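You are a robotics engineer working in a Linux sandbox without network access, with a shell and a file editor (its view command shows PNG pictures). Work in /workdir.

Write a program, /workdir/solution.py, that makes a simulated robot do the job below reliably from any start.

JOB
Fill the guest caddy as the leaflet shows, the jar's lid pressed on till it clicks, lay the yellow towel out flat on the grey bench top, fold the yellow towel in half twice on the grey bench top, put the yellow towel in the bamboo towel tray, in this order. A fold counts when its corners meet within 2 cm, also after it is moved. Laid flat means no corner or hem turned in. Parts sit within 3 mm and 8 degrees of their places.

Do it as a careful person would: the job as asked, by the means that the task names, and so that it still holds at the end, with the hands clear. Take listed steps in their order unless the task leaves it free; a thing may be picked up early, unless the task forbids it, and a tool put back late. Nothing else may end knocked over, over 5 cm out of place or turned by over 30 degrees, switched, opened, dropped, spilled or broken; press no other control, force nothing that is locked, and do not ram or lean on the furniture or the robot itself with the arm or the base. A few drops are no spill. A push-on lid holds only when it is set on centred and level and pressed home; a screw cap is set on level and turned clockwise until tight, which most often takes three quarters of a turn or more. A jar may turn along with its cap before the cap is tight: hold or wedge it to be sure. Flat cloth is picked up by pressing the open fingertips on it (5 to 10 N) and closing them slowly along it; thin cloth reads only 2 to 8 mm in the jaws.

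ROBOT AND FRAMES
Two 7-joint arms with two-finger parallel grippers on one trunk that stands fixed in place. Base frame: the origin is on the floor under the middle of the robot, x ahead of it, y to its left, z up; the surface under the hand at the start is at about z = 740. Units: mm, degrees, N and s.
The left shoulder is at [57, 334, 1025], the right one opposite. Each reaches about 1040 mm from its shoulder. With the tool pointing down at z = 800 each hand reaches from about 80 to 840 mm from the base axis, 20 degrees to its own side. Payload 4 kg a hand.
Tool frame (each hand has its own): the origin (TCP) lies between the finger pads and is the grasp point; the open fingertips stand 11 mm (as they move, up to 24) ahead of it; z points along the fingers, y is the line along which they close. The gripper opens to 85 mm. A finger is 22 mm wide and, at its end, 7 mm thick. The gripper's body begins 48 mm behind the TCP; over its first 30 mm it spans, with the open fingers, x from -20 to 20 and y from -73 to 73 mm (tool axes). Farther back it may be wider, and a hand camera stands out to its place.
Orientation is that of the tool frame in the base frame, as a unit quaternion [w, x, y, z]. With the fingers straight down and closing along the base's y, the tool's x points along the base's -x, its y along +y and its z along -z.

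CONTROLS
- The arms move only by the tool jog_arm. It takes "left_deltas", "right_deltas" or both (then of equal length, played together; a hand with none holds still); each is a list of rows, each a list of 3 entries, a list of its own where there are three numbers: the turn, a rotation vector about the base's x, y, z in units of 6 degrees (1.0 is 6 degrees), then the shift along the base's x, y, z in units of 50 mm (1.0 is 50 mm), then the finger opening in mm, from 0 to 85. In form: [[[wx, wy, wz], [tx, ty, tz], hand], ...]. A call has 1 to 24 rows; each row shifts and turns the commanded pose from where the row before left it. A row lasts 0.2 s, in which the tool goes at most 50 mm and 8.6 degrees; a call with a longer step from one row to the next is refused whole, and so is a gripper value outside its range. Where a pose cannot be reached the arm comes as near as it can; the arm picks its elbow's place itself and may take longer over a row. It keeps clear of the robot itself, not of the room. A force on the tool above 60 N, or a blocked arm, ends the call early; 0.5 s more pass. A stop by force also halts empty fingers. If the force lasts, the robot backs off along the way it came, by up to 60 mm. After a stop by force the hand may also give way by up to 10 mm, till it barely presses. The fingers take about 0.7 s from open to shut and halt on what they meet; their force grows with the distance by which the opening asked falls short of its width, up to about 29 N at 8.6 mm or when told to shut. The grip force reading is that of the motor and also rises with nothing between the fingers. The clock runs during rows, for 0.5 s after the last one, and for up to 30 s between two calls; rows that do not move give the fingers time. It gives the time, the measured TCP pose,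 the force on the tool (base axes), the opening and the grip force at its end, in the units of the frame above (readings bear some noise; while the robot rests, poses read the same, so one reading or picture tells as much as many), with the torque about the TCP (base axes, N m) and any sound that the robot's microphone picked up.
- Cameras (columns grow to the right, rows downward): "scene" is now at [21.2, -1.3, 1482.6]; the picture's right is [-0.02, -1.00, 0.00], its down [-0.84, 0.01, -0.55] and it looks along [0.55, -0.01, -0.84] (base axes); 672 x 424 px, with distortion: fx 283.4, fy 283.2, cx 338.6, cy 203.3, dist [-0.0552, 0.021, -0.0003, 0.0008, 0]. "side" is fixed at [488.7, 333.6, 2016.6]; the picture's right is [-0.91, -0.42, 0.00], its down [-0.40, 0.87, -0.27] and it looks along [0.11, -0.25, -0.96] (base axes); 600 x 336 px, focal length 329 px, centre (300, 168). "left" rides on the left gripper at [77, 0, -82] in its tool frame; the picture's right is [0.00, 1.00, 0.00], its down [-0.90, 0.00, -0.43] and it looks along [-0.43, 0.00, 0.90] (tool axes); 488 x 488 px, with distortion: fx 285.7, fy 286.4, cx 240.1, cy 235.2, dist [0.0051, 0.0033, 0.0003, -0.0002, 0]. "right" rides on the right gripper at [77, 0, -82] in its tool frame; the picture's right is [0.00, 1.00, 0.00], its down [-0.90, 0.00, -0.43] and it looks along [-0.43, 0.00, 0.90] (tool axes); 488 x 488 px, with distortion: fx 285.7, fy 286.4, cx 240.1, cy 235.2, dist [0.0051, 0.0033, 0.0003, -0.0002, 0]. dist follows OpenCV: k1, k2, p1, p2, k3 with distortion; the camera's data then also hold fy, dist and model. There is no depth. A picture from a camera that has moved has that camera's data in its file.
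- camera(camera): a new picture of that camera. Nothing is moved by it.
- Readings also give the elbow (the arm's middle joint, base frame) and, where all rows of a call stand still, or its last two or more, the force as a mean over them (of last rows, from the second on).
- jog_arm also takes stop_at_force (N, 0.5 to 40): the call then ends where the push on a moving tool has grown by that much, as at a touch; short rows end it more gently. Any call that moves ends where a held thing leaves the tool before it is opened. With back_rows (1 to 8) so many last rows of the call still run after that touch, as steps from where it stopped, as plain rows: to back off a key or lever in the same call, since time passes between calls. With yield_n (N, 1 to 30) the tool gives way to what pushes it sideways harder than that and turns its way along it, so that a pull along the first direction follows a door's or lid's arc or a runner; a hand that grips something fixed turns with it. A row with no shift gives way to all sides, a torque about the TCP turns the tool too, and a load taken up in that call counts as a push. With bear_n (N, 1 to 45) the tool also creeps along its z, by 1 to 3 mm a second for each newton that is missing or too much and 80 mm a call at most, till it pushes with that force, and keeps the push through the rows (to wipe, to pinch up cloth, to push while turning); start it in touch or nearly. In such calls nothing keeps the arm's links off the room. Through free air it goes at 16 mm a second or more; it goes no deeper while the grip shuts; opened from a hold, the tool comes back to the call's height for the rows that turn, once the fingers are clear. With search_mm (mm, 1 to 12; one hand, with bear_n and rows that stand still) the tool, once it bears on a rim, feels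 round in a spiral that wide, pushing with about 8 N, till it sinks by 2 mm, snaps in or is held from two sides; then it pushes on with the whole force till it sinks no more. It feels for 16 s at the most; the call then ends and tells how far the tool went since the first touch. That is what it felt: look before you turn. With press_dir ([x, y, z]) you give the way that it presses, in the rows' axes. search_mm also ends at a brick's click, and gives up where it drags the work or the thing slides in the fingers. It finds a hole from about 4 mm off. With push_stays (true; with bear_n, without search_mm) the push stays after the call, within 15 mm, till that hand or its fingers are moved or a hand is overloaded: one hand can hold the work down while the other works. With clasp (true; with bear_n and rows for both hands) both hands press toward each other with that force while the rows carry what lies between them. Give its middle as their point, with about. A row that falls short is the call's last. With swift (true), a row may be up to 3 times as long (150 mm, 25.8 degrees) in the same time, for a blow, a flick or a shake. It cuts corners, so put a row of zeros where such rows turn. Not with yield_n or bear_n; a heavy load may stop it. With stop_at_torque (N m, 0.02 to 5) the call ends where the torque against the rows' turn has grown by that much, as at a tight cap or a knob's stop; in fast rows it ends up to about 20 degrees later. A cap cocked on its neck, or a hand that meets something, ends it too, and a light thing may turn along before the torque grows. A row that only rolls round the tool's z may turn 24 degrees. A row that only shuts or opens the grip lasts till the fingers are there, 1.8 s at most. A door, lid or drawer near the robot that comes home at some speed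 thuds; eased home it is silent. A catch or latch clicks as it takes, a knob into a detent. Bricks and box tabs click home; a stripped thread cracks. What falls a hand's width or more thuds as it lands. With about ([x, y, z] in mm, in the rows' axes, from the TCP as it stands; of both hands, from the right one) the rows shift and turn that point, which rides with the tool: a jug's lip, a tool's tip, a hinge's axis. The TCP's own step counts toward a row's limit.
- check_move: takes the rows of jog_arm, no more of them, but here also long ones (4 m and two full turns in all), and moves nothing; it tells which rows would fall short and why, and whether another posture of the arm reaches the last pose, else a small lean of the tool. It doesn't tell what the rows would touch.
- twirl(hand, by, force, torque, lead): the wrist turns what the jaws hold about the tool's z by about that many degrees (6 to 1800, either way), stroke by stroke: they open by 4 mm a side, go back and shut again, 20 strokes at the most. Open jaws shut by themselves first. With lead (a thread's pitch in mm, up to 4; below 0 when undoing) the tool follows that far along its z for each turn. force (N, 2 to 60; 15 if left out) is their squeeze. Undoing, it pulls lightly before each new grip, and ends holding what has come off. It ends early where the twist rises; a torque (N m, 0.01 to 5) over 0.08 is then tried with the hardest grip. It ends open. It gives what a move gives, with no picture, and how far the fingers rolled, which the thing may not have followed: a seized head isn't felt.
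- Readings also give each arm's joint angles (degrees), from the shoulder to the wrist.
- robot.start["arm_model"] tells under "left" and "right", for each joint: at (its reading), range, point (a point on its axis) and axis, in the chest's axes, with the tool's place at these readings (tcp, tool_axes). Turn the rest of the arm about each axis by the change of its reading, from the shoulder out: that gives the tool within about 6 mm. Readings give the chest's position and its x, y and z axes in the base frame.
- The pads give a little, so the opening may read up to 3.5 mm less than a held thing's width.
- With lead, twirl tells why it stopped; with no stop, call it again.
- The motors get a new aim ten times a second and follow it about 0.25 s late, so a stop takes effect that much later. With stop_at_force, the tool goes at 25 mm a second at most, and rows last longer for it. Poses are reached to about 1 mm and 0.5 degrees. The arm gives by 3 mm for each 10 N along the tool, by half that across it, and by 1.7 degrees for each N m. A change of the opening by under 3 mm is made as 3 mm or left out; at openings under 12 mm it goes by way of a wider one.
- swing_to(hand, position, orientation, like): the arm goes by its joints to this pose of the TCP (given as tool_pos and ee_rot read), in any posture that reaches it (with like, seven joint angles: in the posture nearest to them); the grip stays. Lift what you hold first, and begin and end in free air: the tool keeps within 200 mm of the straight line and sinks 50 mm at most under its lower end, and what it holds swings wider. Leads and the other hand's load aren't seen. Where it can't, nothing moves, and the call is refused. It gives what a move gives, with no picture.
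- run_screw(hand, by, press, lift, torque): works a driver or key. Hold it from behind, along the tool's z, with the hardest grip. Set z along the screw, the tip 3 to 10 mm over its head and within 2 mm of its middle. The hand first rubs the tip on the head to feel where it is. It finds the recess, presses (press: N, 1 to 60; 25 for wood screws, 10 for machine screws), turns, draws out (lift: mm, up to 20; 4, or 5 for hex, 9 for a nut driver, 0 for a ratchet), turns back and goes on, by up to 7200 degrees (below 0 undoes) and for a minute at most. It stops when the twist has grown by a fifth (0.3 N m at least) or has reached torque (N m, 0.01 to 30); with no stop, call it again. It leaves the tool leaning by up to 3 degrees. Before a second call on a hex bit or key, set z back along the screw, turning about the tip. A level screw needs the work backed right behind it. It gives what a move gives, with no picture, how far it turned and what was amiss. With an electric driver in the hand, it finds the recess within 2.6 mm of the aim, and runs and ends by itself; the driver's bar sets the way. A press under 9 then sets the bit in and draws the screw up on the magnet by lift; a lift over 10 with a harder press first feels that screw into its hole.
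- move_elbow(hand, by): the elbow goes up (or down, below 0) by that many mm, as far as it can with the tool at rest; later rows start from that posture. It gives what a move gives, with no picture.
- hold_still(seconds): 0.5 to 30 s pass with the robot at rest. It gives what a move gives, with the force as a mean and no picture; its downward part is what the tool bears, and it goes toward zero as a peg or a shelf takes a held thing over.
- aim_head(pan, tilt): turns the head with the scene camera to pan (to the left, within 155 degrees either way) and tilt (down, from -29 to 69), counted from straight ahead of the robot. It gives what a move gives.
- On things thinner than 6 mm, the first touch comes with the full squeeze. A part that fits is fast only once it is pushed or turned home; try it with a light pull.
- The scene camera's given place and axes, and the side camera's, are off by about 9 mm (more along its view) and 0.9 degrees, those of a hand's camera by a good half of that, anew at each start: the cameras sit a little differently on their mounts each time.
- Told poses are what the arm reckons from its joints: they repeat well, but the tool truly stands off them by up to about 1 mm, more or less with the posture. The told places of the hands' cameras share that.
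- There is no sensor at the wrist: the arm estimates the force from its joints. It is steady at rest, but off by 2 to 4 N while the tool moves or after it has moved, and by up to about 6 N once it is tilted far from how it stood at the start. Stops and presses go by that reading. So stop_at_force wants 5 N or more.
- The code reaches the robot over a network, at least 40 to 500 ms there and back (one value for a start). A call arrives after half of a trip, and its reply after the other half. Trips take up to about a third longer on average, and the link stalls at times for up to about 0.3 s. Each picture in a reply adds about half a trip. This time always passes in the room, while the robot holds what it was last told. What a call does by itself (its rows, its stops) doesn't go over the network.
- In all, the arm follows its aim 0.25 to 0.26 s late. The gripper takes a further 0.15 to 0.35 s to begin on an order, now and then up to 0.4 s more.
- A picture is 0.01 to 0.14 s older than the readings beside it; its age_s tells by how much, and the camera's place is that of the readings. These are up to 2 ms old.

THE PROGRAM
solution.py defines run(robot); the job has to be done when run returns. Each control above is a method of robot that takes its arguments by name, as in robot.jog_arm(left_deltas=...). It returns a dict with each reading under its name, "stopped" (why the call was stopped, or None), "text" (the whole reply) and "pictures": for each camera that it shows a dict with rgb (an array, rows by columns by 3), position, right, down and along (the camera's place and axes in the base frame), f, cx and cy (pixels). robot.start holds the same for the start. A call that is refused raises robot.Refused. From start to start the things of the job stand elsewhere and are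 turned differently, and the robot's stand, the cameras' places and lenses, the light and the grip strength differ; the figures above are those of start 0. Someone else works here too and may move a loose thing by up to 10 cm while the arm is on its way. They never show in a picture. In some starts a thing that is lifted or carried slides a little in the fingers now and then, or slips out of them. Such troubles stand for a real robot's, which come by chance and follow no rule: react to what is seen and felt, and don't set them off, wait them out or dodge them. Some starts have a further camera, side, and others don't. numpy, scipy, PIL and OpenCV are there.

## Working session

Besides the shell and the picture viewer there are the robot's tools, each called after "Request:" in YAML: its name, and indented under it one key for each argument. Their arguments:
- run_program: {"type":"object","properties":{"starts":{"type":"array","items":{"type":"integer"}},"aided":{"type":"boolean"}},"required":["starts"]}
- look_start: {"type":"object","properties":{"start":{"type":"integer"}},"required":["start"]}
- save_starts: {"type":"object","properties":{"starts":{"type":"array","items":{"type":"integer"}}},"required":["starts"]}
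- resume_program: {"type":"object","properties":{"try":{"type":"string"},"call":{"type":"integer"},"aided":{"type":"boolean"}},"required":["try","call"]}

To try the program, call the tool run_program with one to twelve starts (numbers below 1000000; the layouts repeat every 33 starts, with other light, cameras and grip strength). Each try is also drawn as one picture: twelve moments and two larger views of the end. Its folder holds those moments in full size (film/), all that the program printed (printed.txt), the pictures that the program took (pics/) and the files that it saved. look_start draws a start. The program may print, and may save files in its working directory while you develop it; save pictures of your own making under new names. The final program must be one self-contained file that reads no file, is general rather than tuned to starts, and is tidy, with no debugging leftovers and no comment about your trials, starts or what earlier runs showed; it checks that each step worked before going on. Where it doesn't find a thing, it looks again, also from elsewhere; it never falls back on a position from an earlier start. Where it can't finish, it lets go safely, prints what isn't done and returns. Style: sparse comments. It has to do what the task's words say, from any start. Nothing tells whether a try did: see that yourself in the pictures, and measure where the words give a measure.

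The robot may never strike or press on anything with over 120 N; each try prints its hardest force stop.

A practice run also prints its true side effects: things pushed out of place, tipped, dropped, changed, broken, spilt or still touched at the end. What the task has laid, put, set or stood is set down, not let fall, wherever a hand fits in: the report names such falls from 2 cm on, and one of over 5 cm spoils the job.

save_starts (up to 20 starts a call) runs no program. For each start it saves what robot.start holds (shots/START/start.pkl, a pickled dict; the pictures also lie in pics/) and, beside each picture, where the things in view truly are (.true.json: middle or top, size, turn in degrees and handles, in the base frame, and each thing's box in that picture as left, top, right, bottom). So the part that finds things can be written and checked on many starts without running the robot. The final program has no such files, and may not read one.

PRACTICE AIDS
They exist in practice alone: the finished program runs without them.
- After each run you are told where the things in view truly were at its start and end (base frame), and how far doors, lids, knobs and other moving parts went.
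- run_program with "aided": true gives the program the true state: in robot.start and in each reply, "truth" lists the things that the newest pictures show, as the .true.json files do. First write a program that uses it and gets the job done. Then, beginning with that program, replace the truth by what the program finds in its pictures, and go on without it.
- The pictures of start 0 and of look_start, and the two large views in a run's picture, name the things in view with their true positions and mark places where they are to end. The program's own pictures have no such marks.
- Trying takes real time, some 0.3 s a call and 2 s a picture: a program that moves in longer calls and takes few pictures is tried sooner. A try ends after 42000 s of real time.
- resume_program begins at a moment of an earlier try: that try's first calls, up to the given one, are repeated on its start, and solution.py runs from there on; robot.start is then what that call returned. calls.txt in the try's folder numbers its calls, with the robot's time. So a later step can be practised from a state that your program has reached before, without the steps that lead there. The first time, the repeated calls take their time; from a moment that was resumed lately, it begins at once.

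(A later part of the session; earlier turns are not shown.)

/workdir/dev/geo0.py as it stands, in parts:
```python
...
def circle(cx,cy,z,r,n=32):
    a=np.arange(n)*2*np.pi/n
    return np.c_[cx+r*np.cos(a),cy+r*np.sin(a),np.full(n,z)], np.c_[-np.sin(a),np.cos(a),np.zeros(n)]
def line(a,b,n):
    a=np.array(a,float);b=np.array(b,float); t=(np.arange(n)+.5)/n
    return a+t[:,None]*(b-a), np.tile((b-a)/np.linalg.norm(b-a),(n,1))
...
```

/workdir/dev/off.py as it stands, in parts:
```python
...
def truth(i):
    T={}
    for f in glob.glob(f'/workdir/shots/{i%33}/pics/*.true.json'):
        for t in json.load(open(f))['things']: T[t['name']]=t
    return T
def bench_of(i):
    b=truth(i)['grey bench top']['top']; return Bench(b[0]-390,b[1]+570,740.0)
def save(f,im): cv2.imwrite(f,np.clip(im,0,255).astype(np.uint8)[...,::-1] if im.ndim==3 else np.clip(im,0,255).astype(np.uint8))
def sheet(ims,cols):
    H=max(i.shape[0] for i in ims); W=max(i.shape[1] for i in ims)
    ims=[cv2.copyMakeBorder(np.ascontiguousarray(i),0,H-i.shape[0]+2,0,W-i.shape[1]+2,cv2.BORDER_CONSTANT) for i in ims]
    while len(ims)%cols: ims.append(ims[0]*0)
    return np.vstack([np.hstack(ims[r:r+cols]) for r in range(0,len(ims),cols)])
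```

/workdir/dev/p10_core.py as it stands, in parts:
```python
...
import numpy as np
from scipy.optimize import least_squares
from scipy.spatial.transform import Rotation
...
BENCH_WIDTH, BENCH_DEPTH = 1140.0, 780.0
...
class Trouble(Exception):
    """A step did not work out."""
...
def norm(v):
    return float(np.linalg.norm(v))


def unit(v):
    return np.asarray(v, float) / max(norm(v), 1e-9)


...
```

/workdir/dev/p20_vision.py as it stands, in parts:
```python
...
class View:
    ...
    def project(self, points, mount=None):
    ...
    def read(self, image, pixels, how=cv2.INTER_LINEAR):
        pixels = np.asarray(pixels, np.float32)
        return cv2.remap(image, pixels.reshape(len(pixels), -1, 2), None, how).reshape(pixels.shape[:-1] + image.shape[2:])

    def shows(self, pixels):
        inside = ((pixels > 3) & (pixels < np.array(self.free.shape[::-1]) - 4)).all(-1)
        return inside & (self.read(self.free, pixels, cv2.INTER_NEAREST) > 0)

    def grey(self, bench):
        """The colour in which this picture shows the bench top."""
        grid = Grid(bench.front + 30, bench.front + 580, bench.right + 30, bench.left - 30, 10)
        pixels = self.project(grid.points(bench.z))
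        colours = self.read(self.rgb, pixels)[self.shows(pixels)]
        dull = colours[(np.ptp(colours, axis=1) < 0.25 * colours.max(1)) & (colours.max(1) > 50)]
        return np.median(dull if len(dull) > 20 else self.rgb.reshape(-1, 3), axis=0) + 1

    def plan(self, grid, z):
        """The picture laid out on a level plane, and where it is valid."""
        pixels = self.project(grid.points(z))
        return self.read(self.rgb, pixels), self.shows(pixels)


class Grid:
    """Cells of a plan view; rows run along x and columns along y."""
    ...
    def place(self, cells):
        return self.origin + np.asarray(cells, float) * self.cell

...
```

View /workdir/v/a.png

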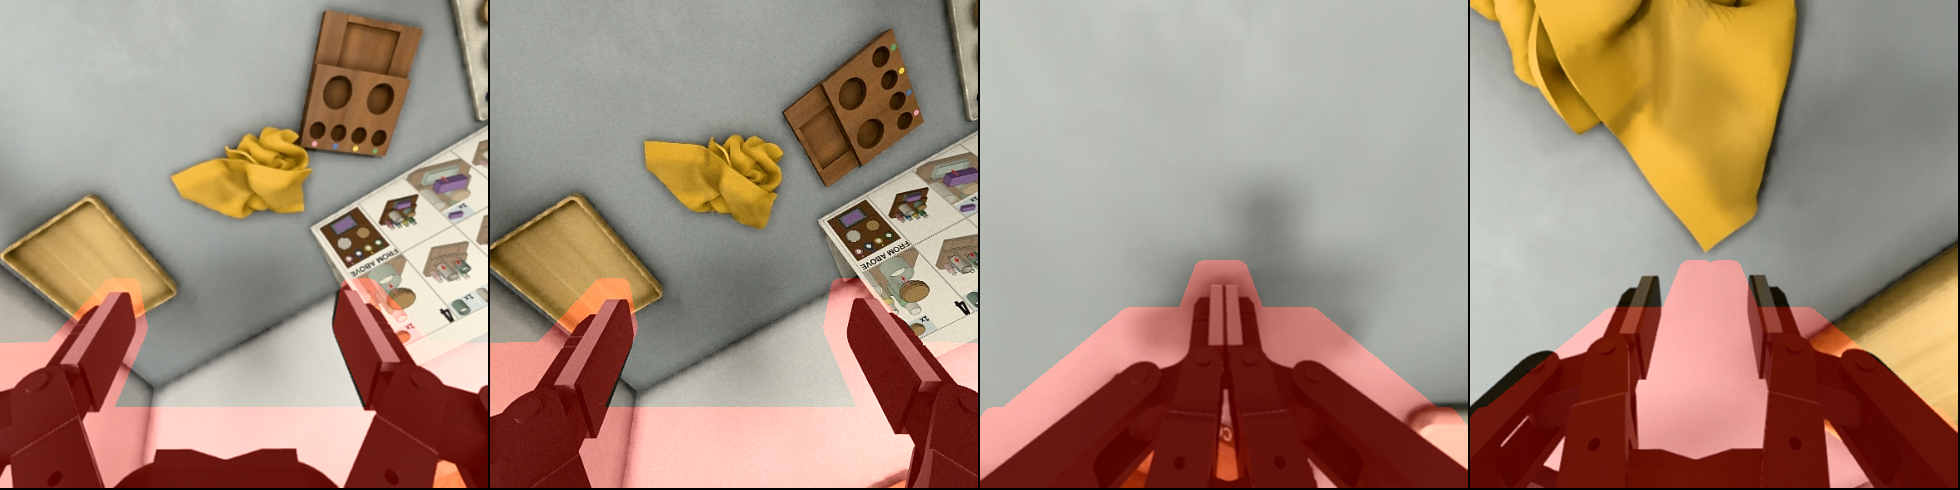

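```bash
cd /workdir; cat > dev/p40_outline.py <<'E'


# ---------------------------------------------------------------- seeing the towel

TOWEL_SHORT, TOWEL_LONG = 300.0, 400.0
Corner = namedtuple("Corner", "p inward angle sides")


def yellowness(rgb, grey):
    r, g, b = np.moveaxis(rgb / grey, -1, 0)
    return np.where(g > 0.62 * r, (np.minimum(r, g) - b) / (np.maximum(r, g) + 0.08), 0)


def fit_line(points):
    middle = points.mean(0)
    along = np.linalg.svd(points - middle, full_matrices=False)[2][0]
    return middle, along * np.sign(along @ (points[-1] - points[0]))


def cross(a, b):
    return a[..., 0] * b[..., 1] - a[..., 1] * b[..., 0]


def meet(first, second):
    (p, u), (q, v) = first, second
    return p + u * cross(q - p, v) / cross(u, v)


class Outline:
    """The towel's silhouette, laid on a level plane."""

    def __init__(self, views, bench, z, cell=1.5):
        grid = Grid(bench.front - 60, bench.front + BENCH_DEPTH - 60, bench.right, bench.left, cell)
        score, seen = np.zeros(grid.shape), np.zeros(grid.shape, bool)
        for view in views:
            rgb, valid = view.plan(grid, z)
            fresh = valid & ~seen
            score[fresh] = yellowness(rgb[fresh], view.grey(bench))
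            seen |= valid
        mask = cv2.morphologyEx((score > 0.27).astype(np.uint8), cv2.MORPH_OPEN, np.ones((3, 3)))
        count, labels = cv2.connectedComponents(mask)
        weight = np.bincount(labels[(score > 0.42) & (mask > 0)], minlength=count)
        if weight.max() * cell ** 2 < 600:
            raise Trouble("the towel is not in sight")
        mask = (labels == weight.argmax()).astype(np.uint8)
        cells = max(cv2.findContours(mask, cv2.RETR_EXTERNAL, cv2.CHAIN_APPROX_NONE)[0], key=len)[:, 0, ::-1]
        blind = cv2.dilate((~seen).astype(np.uint8), np.ones((7, 7)), borderValue=1)[tuple(cells.T)] > 0
        rim = gaussian_filter1d(grid.place(cells), 1.2, axis=0, mode="wrap")
        run = np.cumsum(np.linalg.norm(rim - np.roll(rim, 1, 0), axis=1))
        marks = np.arange(run[0], run[-1])
        self.rim = np.c_[np.interp(marks, run, rim[:, 0]), np.interp(marks, run, rim[:, 1])]
        self.blind = np.interp(marks, run, blind) > 0
        if cross(self.rim, np.roll(self.rim, -1, 0)).sum() < 0:
            self.rim, self.blind = self.rim[::-1], self.blind[::-1]
        self.area = cross(self.rim, np.roll(self.rim, -1, 0)).sum() / 2
        self.middle = grid.place(np.argwhere(mask).mean(0))
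        self.corners = self.find_corners()

    def depth(self, point):
        """How far inside the silhouette a point lies."""
        return cv2.pointPolygonTest(self.rim.astype(np.float32), tuple(map(float, point[:2])), True)

    def straight_run(self, start, way):
        """The rim points from one of them on, as far as they keep to a line."""
        order = (start + way * np.arange(min(450, len(self.rim) // 2))) % len(self.rim)
        points, end = self.rim[order], 20
        while end + 5 < len(points) and not self.blind[order[end:end + 5]].any():
            chord = unit(points[end + 5] - points[3])
            if np.abs(cross(points[3:end + 5] - points[3], chord)).max() > 2.5 + end / 70:
                break
            end += 5
        return points[3:end]

    def find_corners(self):
        back, ahead = np.roll(self.rim, 20, 0) - self.rim, np.roll(self.rim, -20, 0) - self.rim
        angles = np.degrees(np.arctan2(cross(ahead, back), (ahead * back).sum(1))) % 360
        sharpest = minimum_filter1d(angles, 31, mode="wrap")
        clear = ~maximum_filter1d(self.blind, 41, mode="wrap")
        corners = []
        for i in np.flatnonzero((angles == sharpest) & (angles < 140) & clear):
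            runs = [self.straight_run(i, way) for way in (1, -1)]
            (_, u), (_, v) = lines = [fit_line(run[:50]) for run in runs]
            tip = meet(*lines) if abs(cross(u, v)) > 0.3 else self.rim[i]
            tip = tip if norm(tip - self.rim[i]) < 8 else self.rim[i]
            angle = np.degrees(np.arccos(np.clip(u @ v, -1, 1)))
            corners.append(Corner(tip, unit(u + v), angle, [run[-1] - tip for run in runs]))
        return corners
E
sed -i 's/^from scipy.optimize import least_squares/from scipy.ndimage import gaussian_filter1d, maximum_filter1d, minimum_filter1d\nfrom scipy.optimize import least_squares/' dev/p10_core.py
cat >> dev/off.py <<'E'
def draw_outline(v,o,b,z=743,box=None,s=1.2,extra=()):
    lo,hi=(o.rim.min(0)-40,o.rim.max(0)+40) if box is None else map(np.array,box)
    g=Grid(lo[0],hi[0],lo[1],hi[1],1/s); im=np.ascontiguousarray(np.clip(v.plan(g,z)[0],0,255).astype(np.uint8)[::-1,::-1])
    px=lambda p:(int(round((hi[1]-p[1])*s)),int(round((hi[0]-p[0])*s)))
    for p,bl in zip(o.rim[::3],o.blind[::3]): cv2.circle(im,px(p),0,(255,0,255) if bl else (0,0,0),-1)
    for c in o.corners:
        for sd in c.sides: cv2.line(im,px(c.p),px(c.p+sd),(0,0,255),1)
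        cv2.line(im,px(c.p),px(c.p+28*c.inward),(255,0,0),1); cv2.putText(im,'%d'%c.angle,px(c.p-14*c.inward),0,.45,(255,0,0),1)
    for p in extra: cv2.circle(im,px(p),3,(0,160,0),-1)
    return im
E
cat > /tmp/a.py <<'E'
exec(open('/workdir/dev/off.py').read())
import time
ims=[]
for f,i in (('runs/007_start0/pics/003_right.png',0),('runs/007_start1/pics/003_right.png',1),('runs/007_start2/pics/003_right.png',2),('runs/007_start0/pics/018_right.png',0),('runs/006_start0/pics/024_right.png',0),('runs/007_start0/pics/045_right.png',0)):
    v=view(f); t=time.time(); o=Outline([v],bench_of(i),743); print(time.time()-t,o.area); ims.append(draw_outline(v,o,bench_of(i),s=1.1))
save('v/a.png',sheet(ims,3))
# colour statistics
for i in range(33):
    T=truth(i); b=bench_of(i); out=[]
    for h in ('left','right'):
        v=view(f'shots/{i}/pics/000_{h}.png'); g=v.grey(b)
        for name,c,r in (('towel',T['yellow towel']['centre'],25),('bamboo',[b.front+420,b.middle-440,746],70),('caddy',T['walnut guest caddy']['centre'],50)):
            px=v.project(Grid(c[0]-r,c[0]+r,c[1]-r,c[1]+r,3).points(c[2])); ok=v.shows(px)
            if ok.mean()>.5:
                col=v.read(v.rgb,px)[ok]; n=col/g; out.append(f'{name} y{np.percentile(yellowness(col,g),[5,50,95])} g/r{np.percentile(n[:,1]/n[:,0],[5,50,95])}')
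    if i<14: print(i,g.round(),*out)
E
python3 /tmp/a.py
```

```text
0.16764402389526367 29926.53706878562
0.118743896484375 31834.81206961812
0.11159038543701172 32368.708976385373
0.1153566837310791 54507.29058868553
0.11978602409362793 54698.831462616
0.1218717098236084 35397.902513148176
0 [186. 190. 185.] caddy y[0.   0.23 0.29] g/r[0.55 0.65 0.69] towel y[0.47 0.5  0.59] g/r[0.69 0.74 0.75] bamboo y[0.26 0.27 0.29] g/r[0.78 0.81 0.82] caddy y[0.   0.24 0.29] g/r[0.51 0.64 0.68]
1 [138. 141. 135.] caddy y[0.   0.27 0.31] g/r[0.5  0.63 0.66] towel y[0.51 0.54 0.59] g/r[0.69 0.73 0.75] caddy y[0.   0.   0.31] g/r[0.42 0.61 0.66]
2 [148. 150. 141.] towel y[0.   0.5  0.59] g/r[0.54 0.73 0.77] caddy y[0.   0.26 0.31] g/r[0.52 0.66 0.69] towel y[0.48 0.53 0.61] g/r[0.63 0.72 0.75] bamboo y[0.27 0.28 0.3 ] g/r[0.78 0.8  0.81] caddy y[0.   0.25 0.3 ] g/r[0.44 0.63 0.67]
3 [178. 188. 181.] caddy y[0.   0.2  0.26] g/r[0.6  0.71 0.74] towel y[0.34 0.41 0.57] g/r[0.66 0.75 0.77] bamboo y[0.24 0.27 0.28] g/r[0.79 0.81 0.82]
4 [165. 170. 166.] caddy y[0.   0.23 0.29] g/r[0.51 0.66 0.7 ] towel y[0.48 0.51 0.59] g/r[0.69 0.74 0.76] bamboo y[0.26 0.28 0.3 ] g/r[0.78 0.8  0.82] caddy y[0.   0.25 0.29] g/r[0.48 0.65 0.67]
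5 [168. 175. 170.] caddy y[0.   0.21 0.28] g/r[0.55 0.67 0.71] towel y[0.44 0.47 0.55] g/r[0.72 0.75 0.76] bamboo y[0.26 0.27 0.28] g/r[0.8  0.81 0.82] caddy y[0.   0.23 0.3 ] g/r[0.48 0.66 0.7 ]
6 [164. 162. 156.] caddy y[0.   0.23 0.29] g/r[0.5  0.65 0.7 ] towel y[0.   0.53 0.58] g/r[0.54 0.73 0.75] bamboo y[0.25 0.27 0.28] g/r[0.8  0.81 0.82] caddy y[0.   0.24 0.29] g/r[0.47 0.65 0.68]
7 [186. 191. 188.] towel y[0.46 0.53 0.59] g/r[0.66 0.72 0.75] caddy y[0.   0.24 0.29] g/r[0.52 0.64 0.68] towel y[0.47 0.5  0.59] g/r[0.67 0.74 0.75] bamboo y[0.26 0.27 0.29] g/r[0.78 0.8  0.82] caddy y[0.   0.24 0.29] g/r[0.52 0.65 0.68]
8 [206. 214. 207.] towel y[0.   0.49 0.53] g/r[0.6  0.75 0.76] caddy y[0.   0.23 0.29] g/r[0.55 0.67 0.69] towel y[0.46 0.5  0.52] g/r[0.73 0.78 0.84] caddy y[0.   0.23 0.3 ] g/r[0.52 0.65 0.69]
9 [181. 186. 180.] towel y[0.   0.52 0.58] g/r[0.6  0.74 0.75] caddy y[0.   0.23 0.28] g/r[0.54 0.67 0.7 ] towel y[0.5  0.52 0.58] g/r[0.71 0.74 0.75] bamboo y[0.26 0.27 0.28] g/r[0.8  0.84 0.87] caddy y[0.   0.25 0.3 ] g/r[0.51 0.66 0.68]
10 [164. 165. 166.] caddy y[0.   0.   0.27] g/r[0.48 0.61 0.66] towel y[0.48 0.53 0.59] g/r[0.68 0.72 0.75] bamboo y[0.27 0.28 0.3 ] g/r[0.78 0.8  0.81] caddy y[0.   0.24 0.27] g/r[0.42 0.63 0.66]
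11 [207. 209. 205.] towel y[0.   0.49 0.58] g/r[0.57 0.73 0.77] caddy y[0.   0.22 0.27] g/r[0.54 0.65 0.68] towel y[0.47 0.5  0.57] g/r[0.7  0.74 0.8 ] bamboo y[0.26 0.27 0.29] g/r[0.78 0.81 0.84] caddy y[0.   0.23 0.28] g/r[0.52 0.64 0.68]
12 [227. 213. 190.] caddy y[0.   0.25 0.32] g/r[0.57 0.67 0.7 ] towel y[0.34 0.42 0.57] g/r[0.67 0.76 0.8 ] bamboo y[0.21 0.23 0.25] g/r[0.8  0.82 0.83] caddy y[0.   0.23 0.33] g/r[0.52 0.67 0.7 ]
13 [162. 168. 163.] towel y[0.   0.49 0.6 ] g/r[0.58 0.72 0.76] caddy y[0.   0.23 0.3 ] g/r[0.56 0.67 0.7 ] towel y[0.46 0.5  0.59] g/r[0.67 0.74 0.76] bamboo y[0.26 0.28 0.29] g/r[0.79 0.8  0.81]
```

View /workdir/v/a.png

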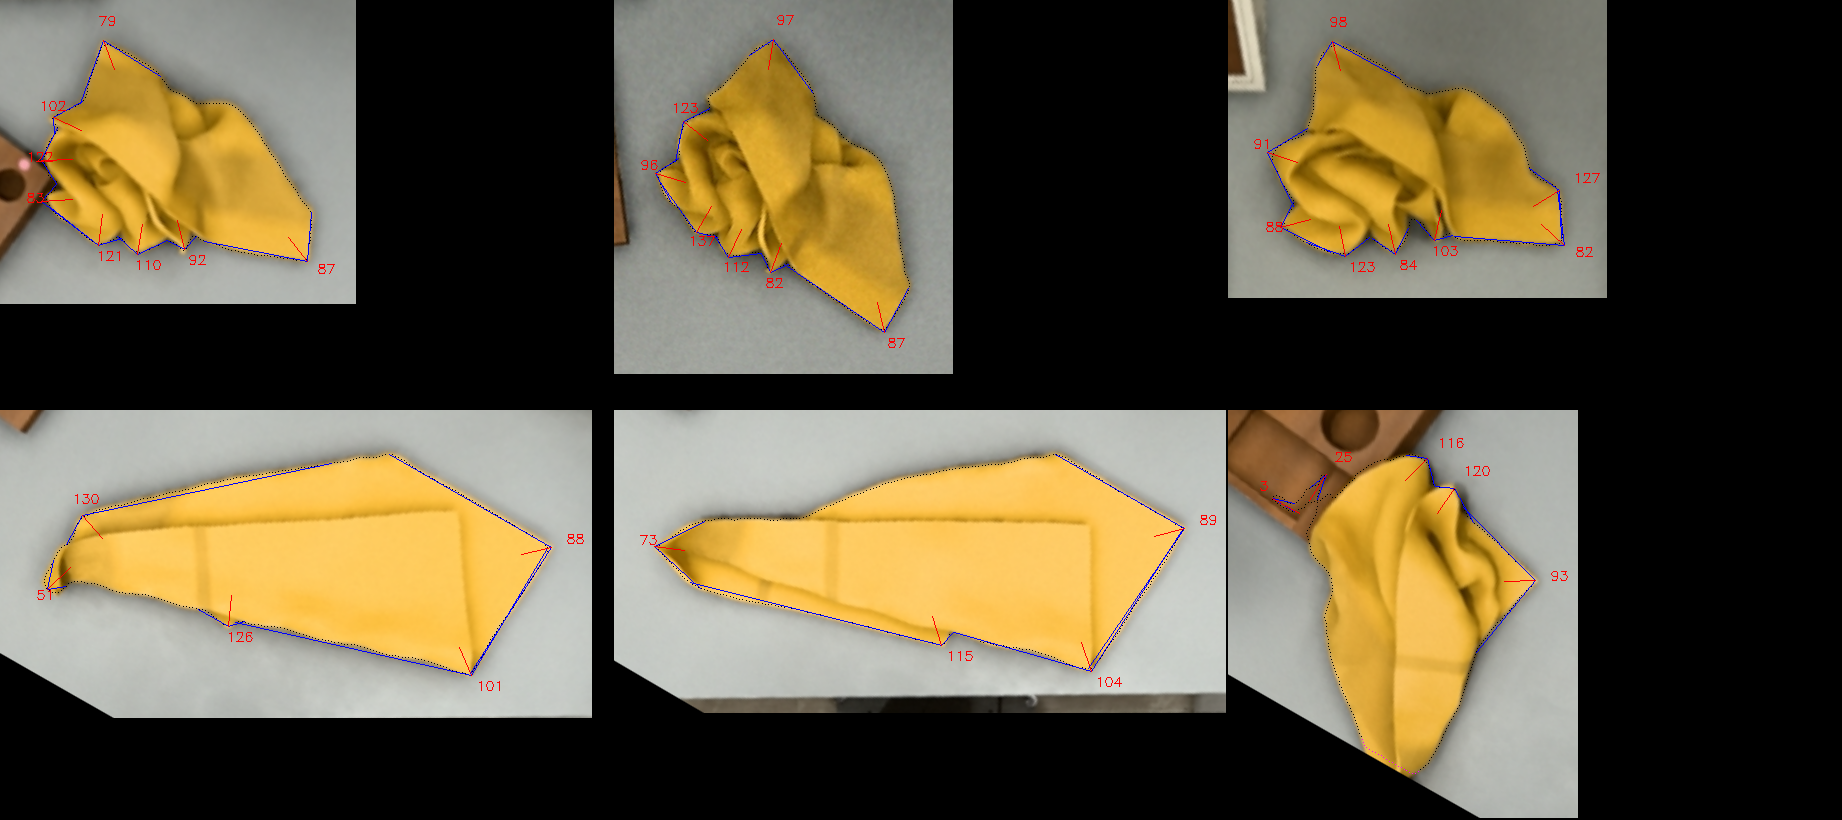

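```bash
cd /workdir; cat > /tmp/a.py <<'E'
exec(open('/workdir/dev/off.py').read())
D={'towel':[],'bamboo':[],'caddy':[]}
def add(name,v,g,c,r):
    px=v.project(Grid(c[0]-r,c[0]+r,c[1]-r,c[1]+r,3).points(c[2])); ok=v.shows(px)
    if ok.mean()>.3:
        col=v.read(v.rgb,px)[ok]; n=col/g*g.mean(); D[name].append(n)
for i in range(33):
    T=truth(i); b=bench_of(i)
    for h in ('left','right'):
        v=view(f'shots/{i}/pics/000_{h}.png'); g=v.grey(b)
        add('towel',v,g,T['yellow towel']['centre'],35)
        if h=='right': add('bamboo',v,g,[b.front+420,b.middle-440,760],97)
        add('caddy',v,g,T['walnut guest caddy']['centre'],50)
for f in ('runs/007_start0/pics/018_right.png','runs/006_start0/pics/024_right.png'):
    v=view(f); add('towel',v,v.grey(bench_of(0)),[350,-200,745],50)
im=np.full((700,1600,3),255,np.uint8)
for name,c in (('towel',(255,0,0)),('bamboo',(0,150,0)),('caddy',(0,0,255))):
    n=np.vstack(D[name]); n=n[np.random.permutation(len(n))[:12000]]; r,g,b=n.T
    y=(np.minimum(r,g)-b)/(np.maximum(r,g)+14)
    for gg,yy,rr in zip(g,y,r): cv2.circle(im,(int(gg*3),int(700-yy*1000)),0,c,-1); cv2.circle(im,(800+int(gg/max(rr,1)*700),int(700-yy*1000)),0,c,-1)
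for k in range(1,7): cv2.line(im,(0,700-100*k),(1600,700-100*k),(200,200,200))
for k in range(1,6): cv2.line(im,(150*k,0),(150*k,700),(200,200,200))
save('v/a.png',im)
E
python3 /tmp/a.py
```

```text
(no output)
```

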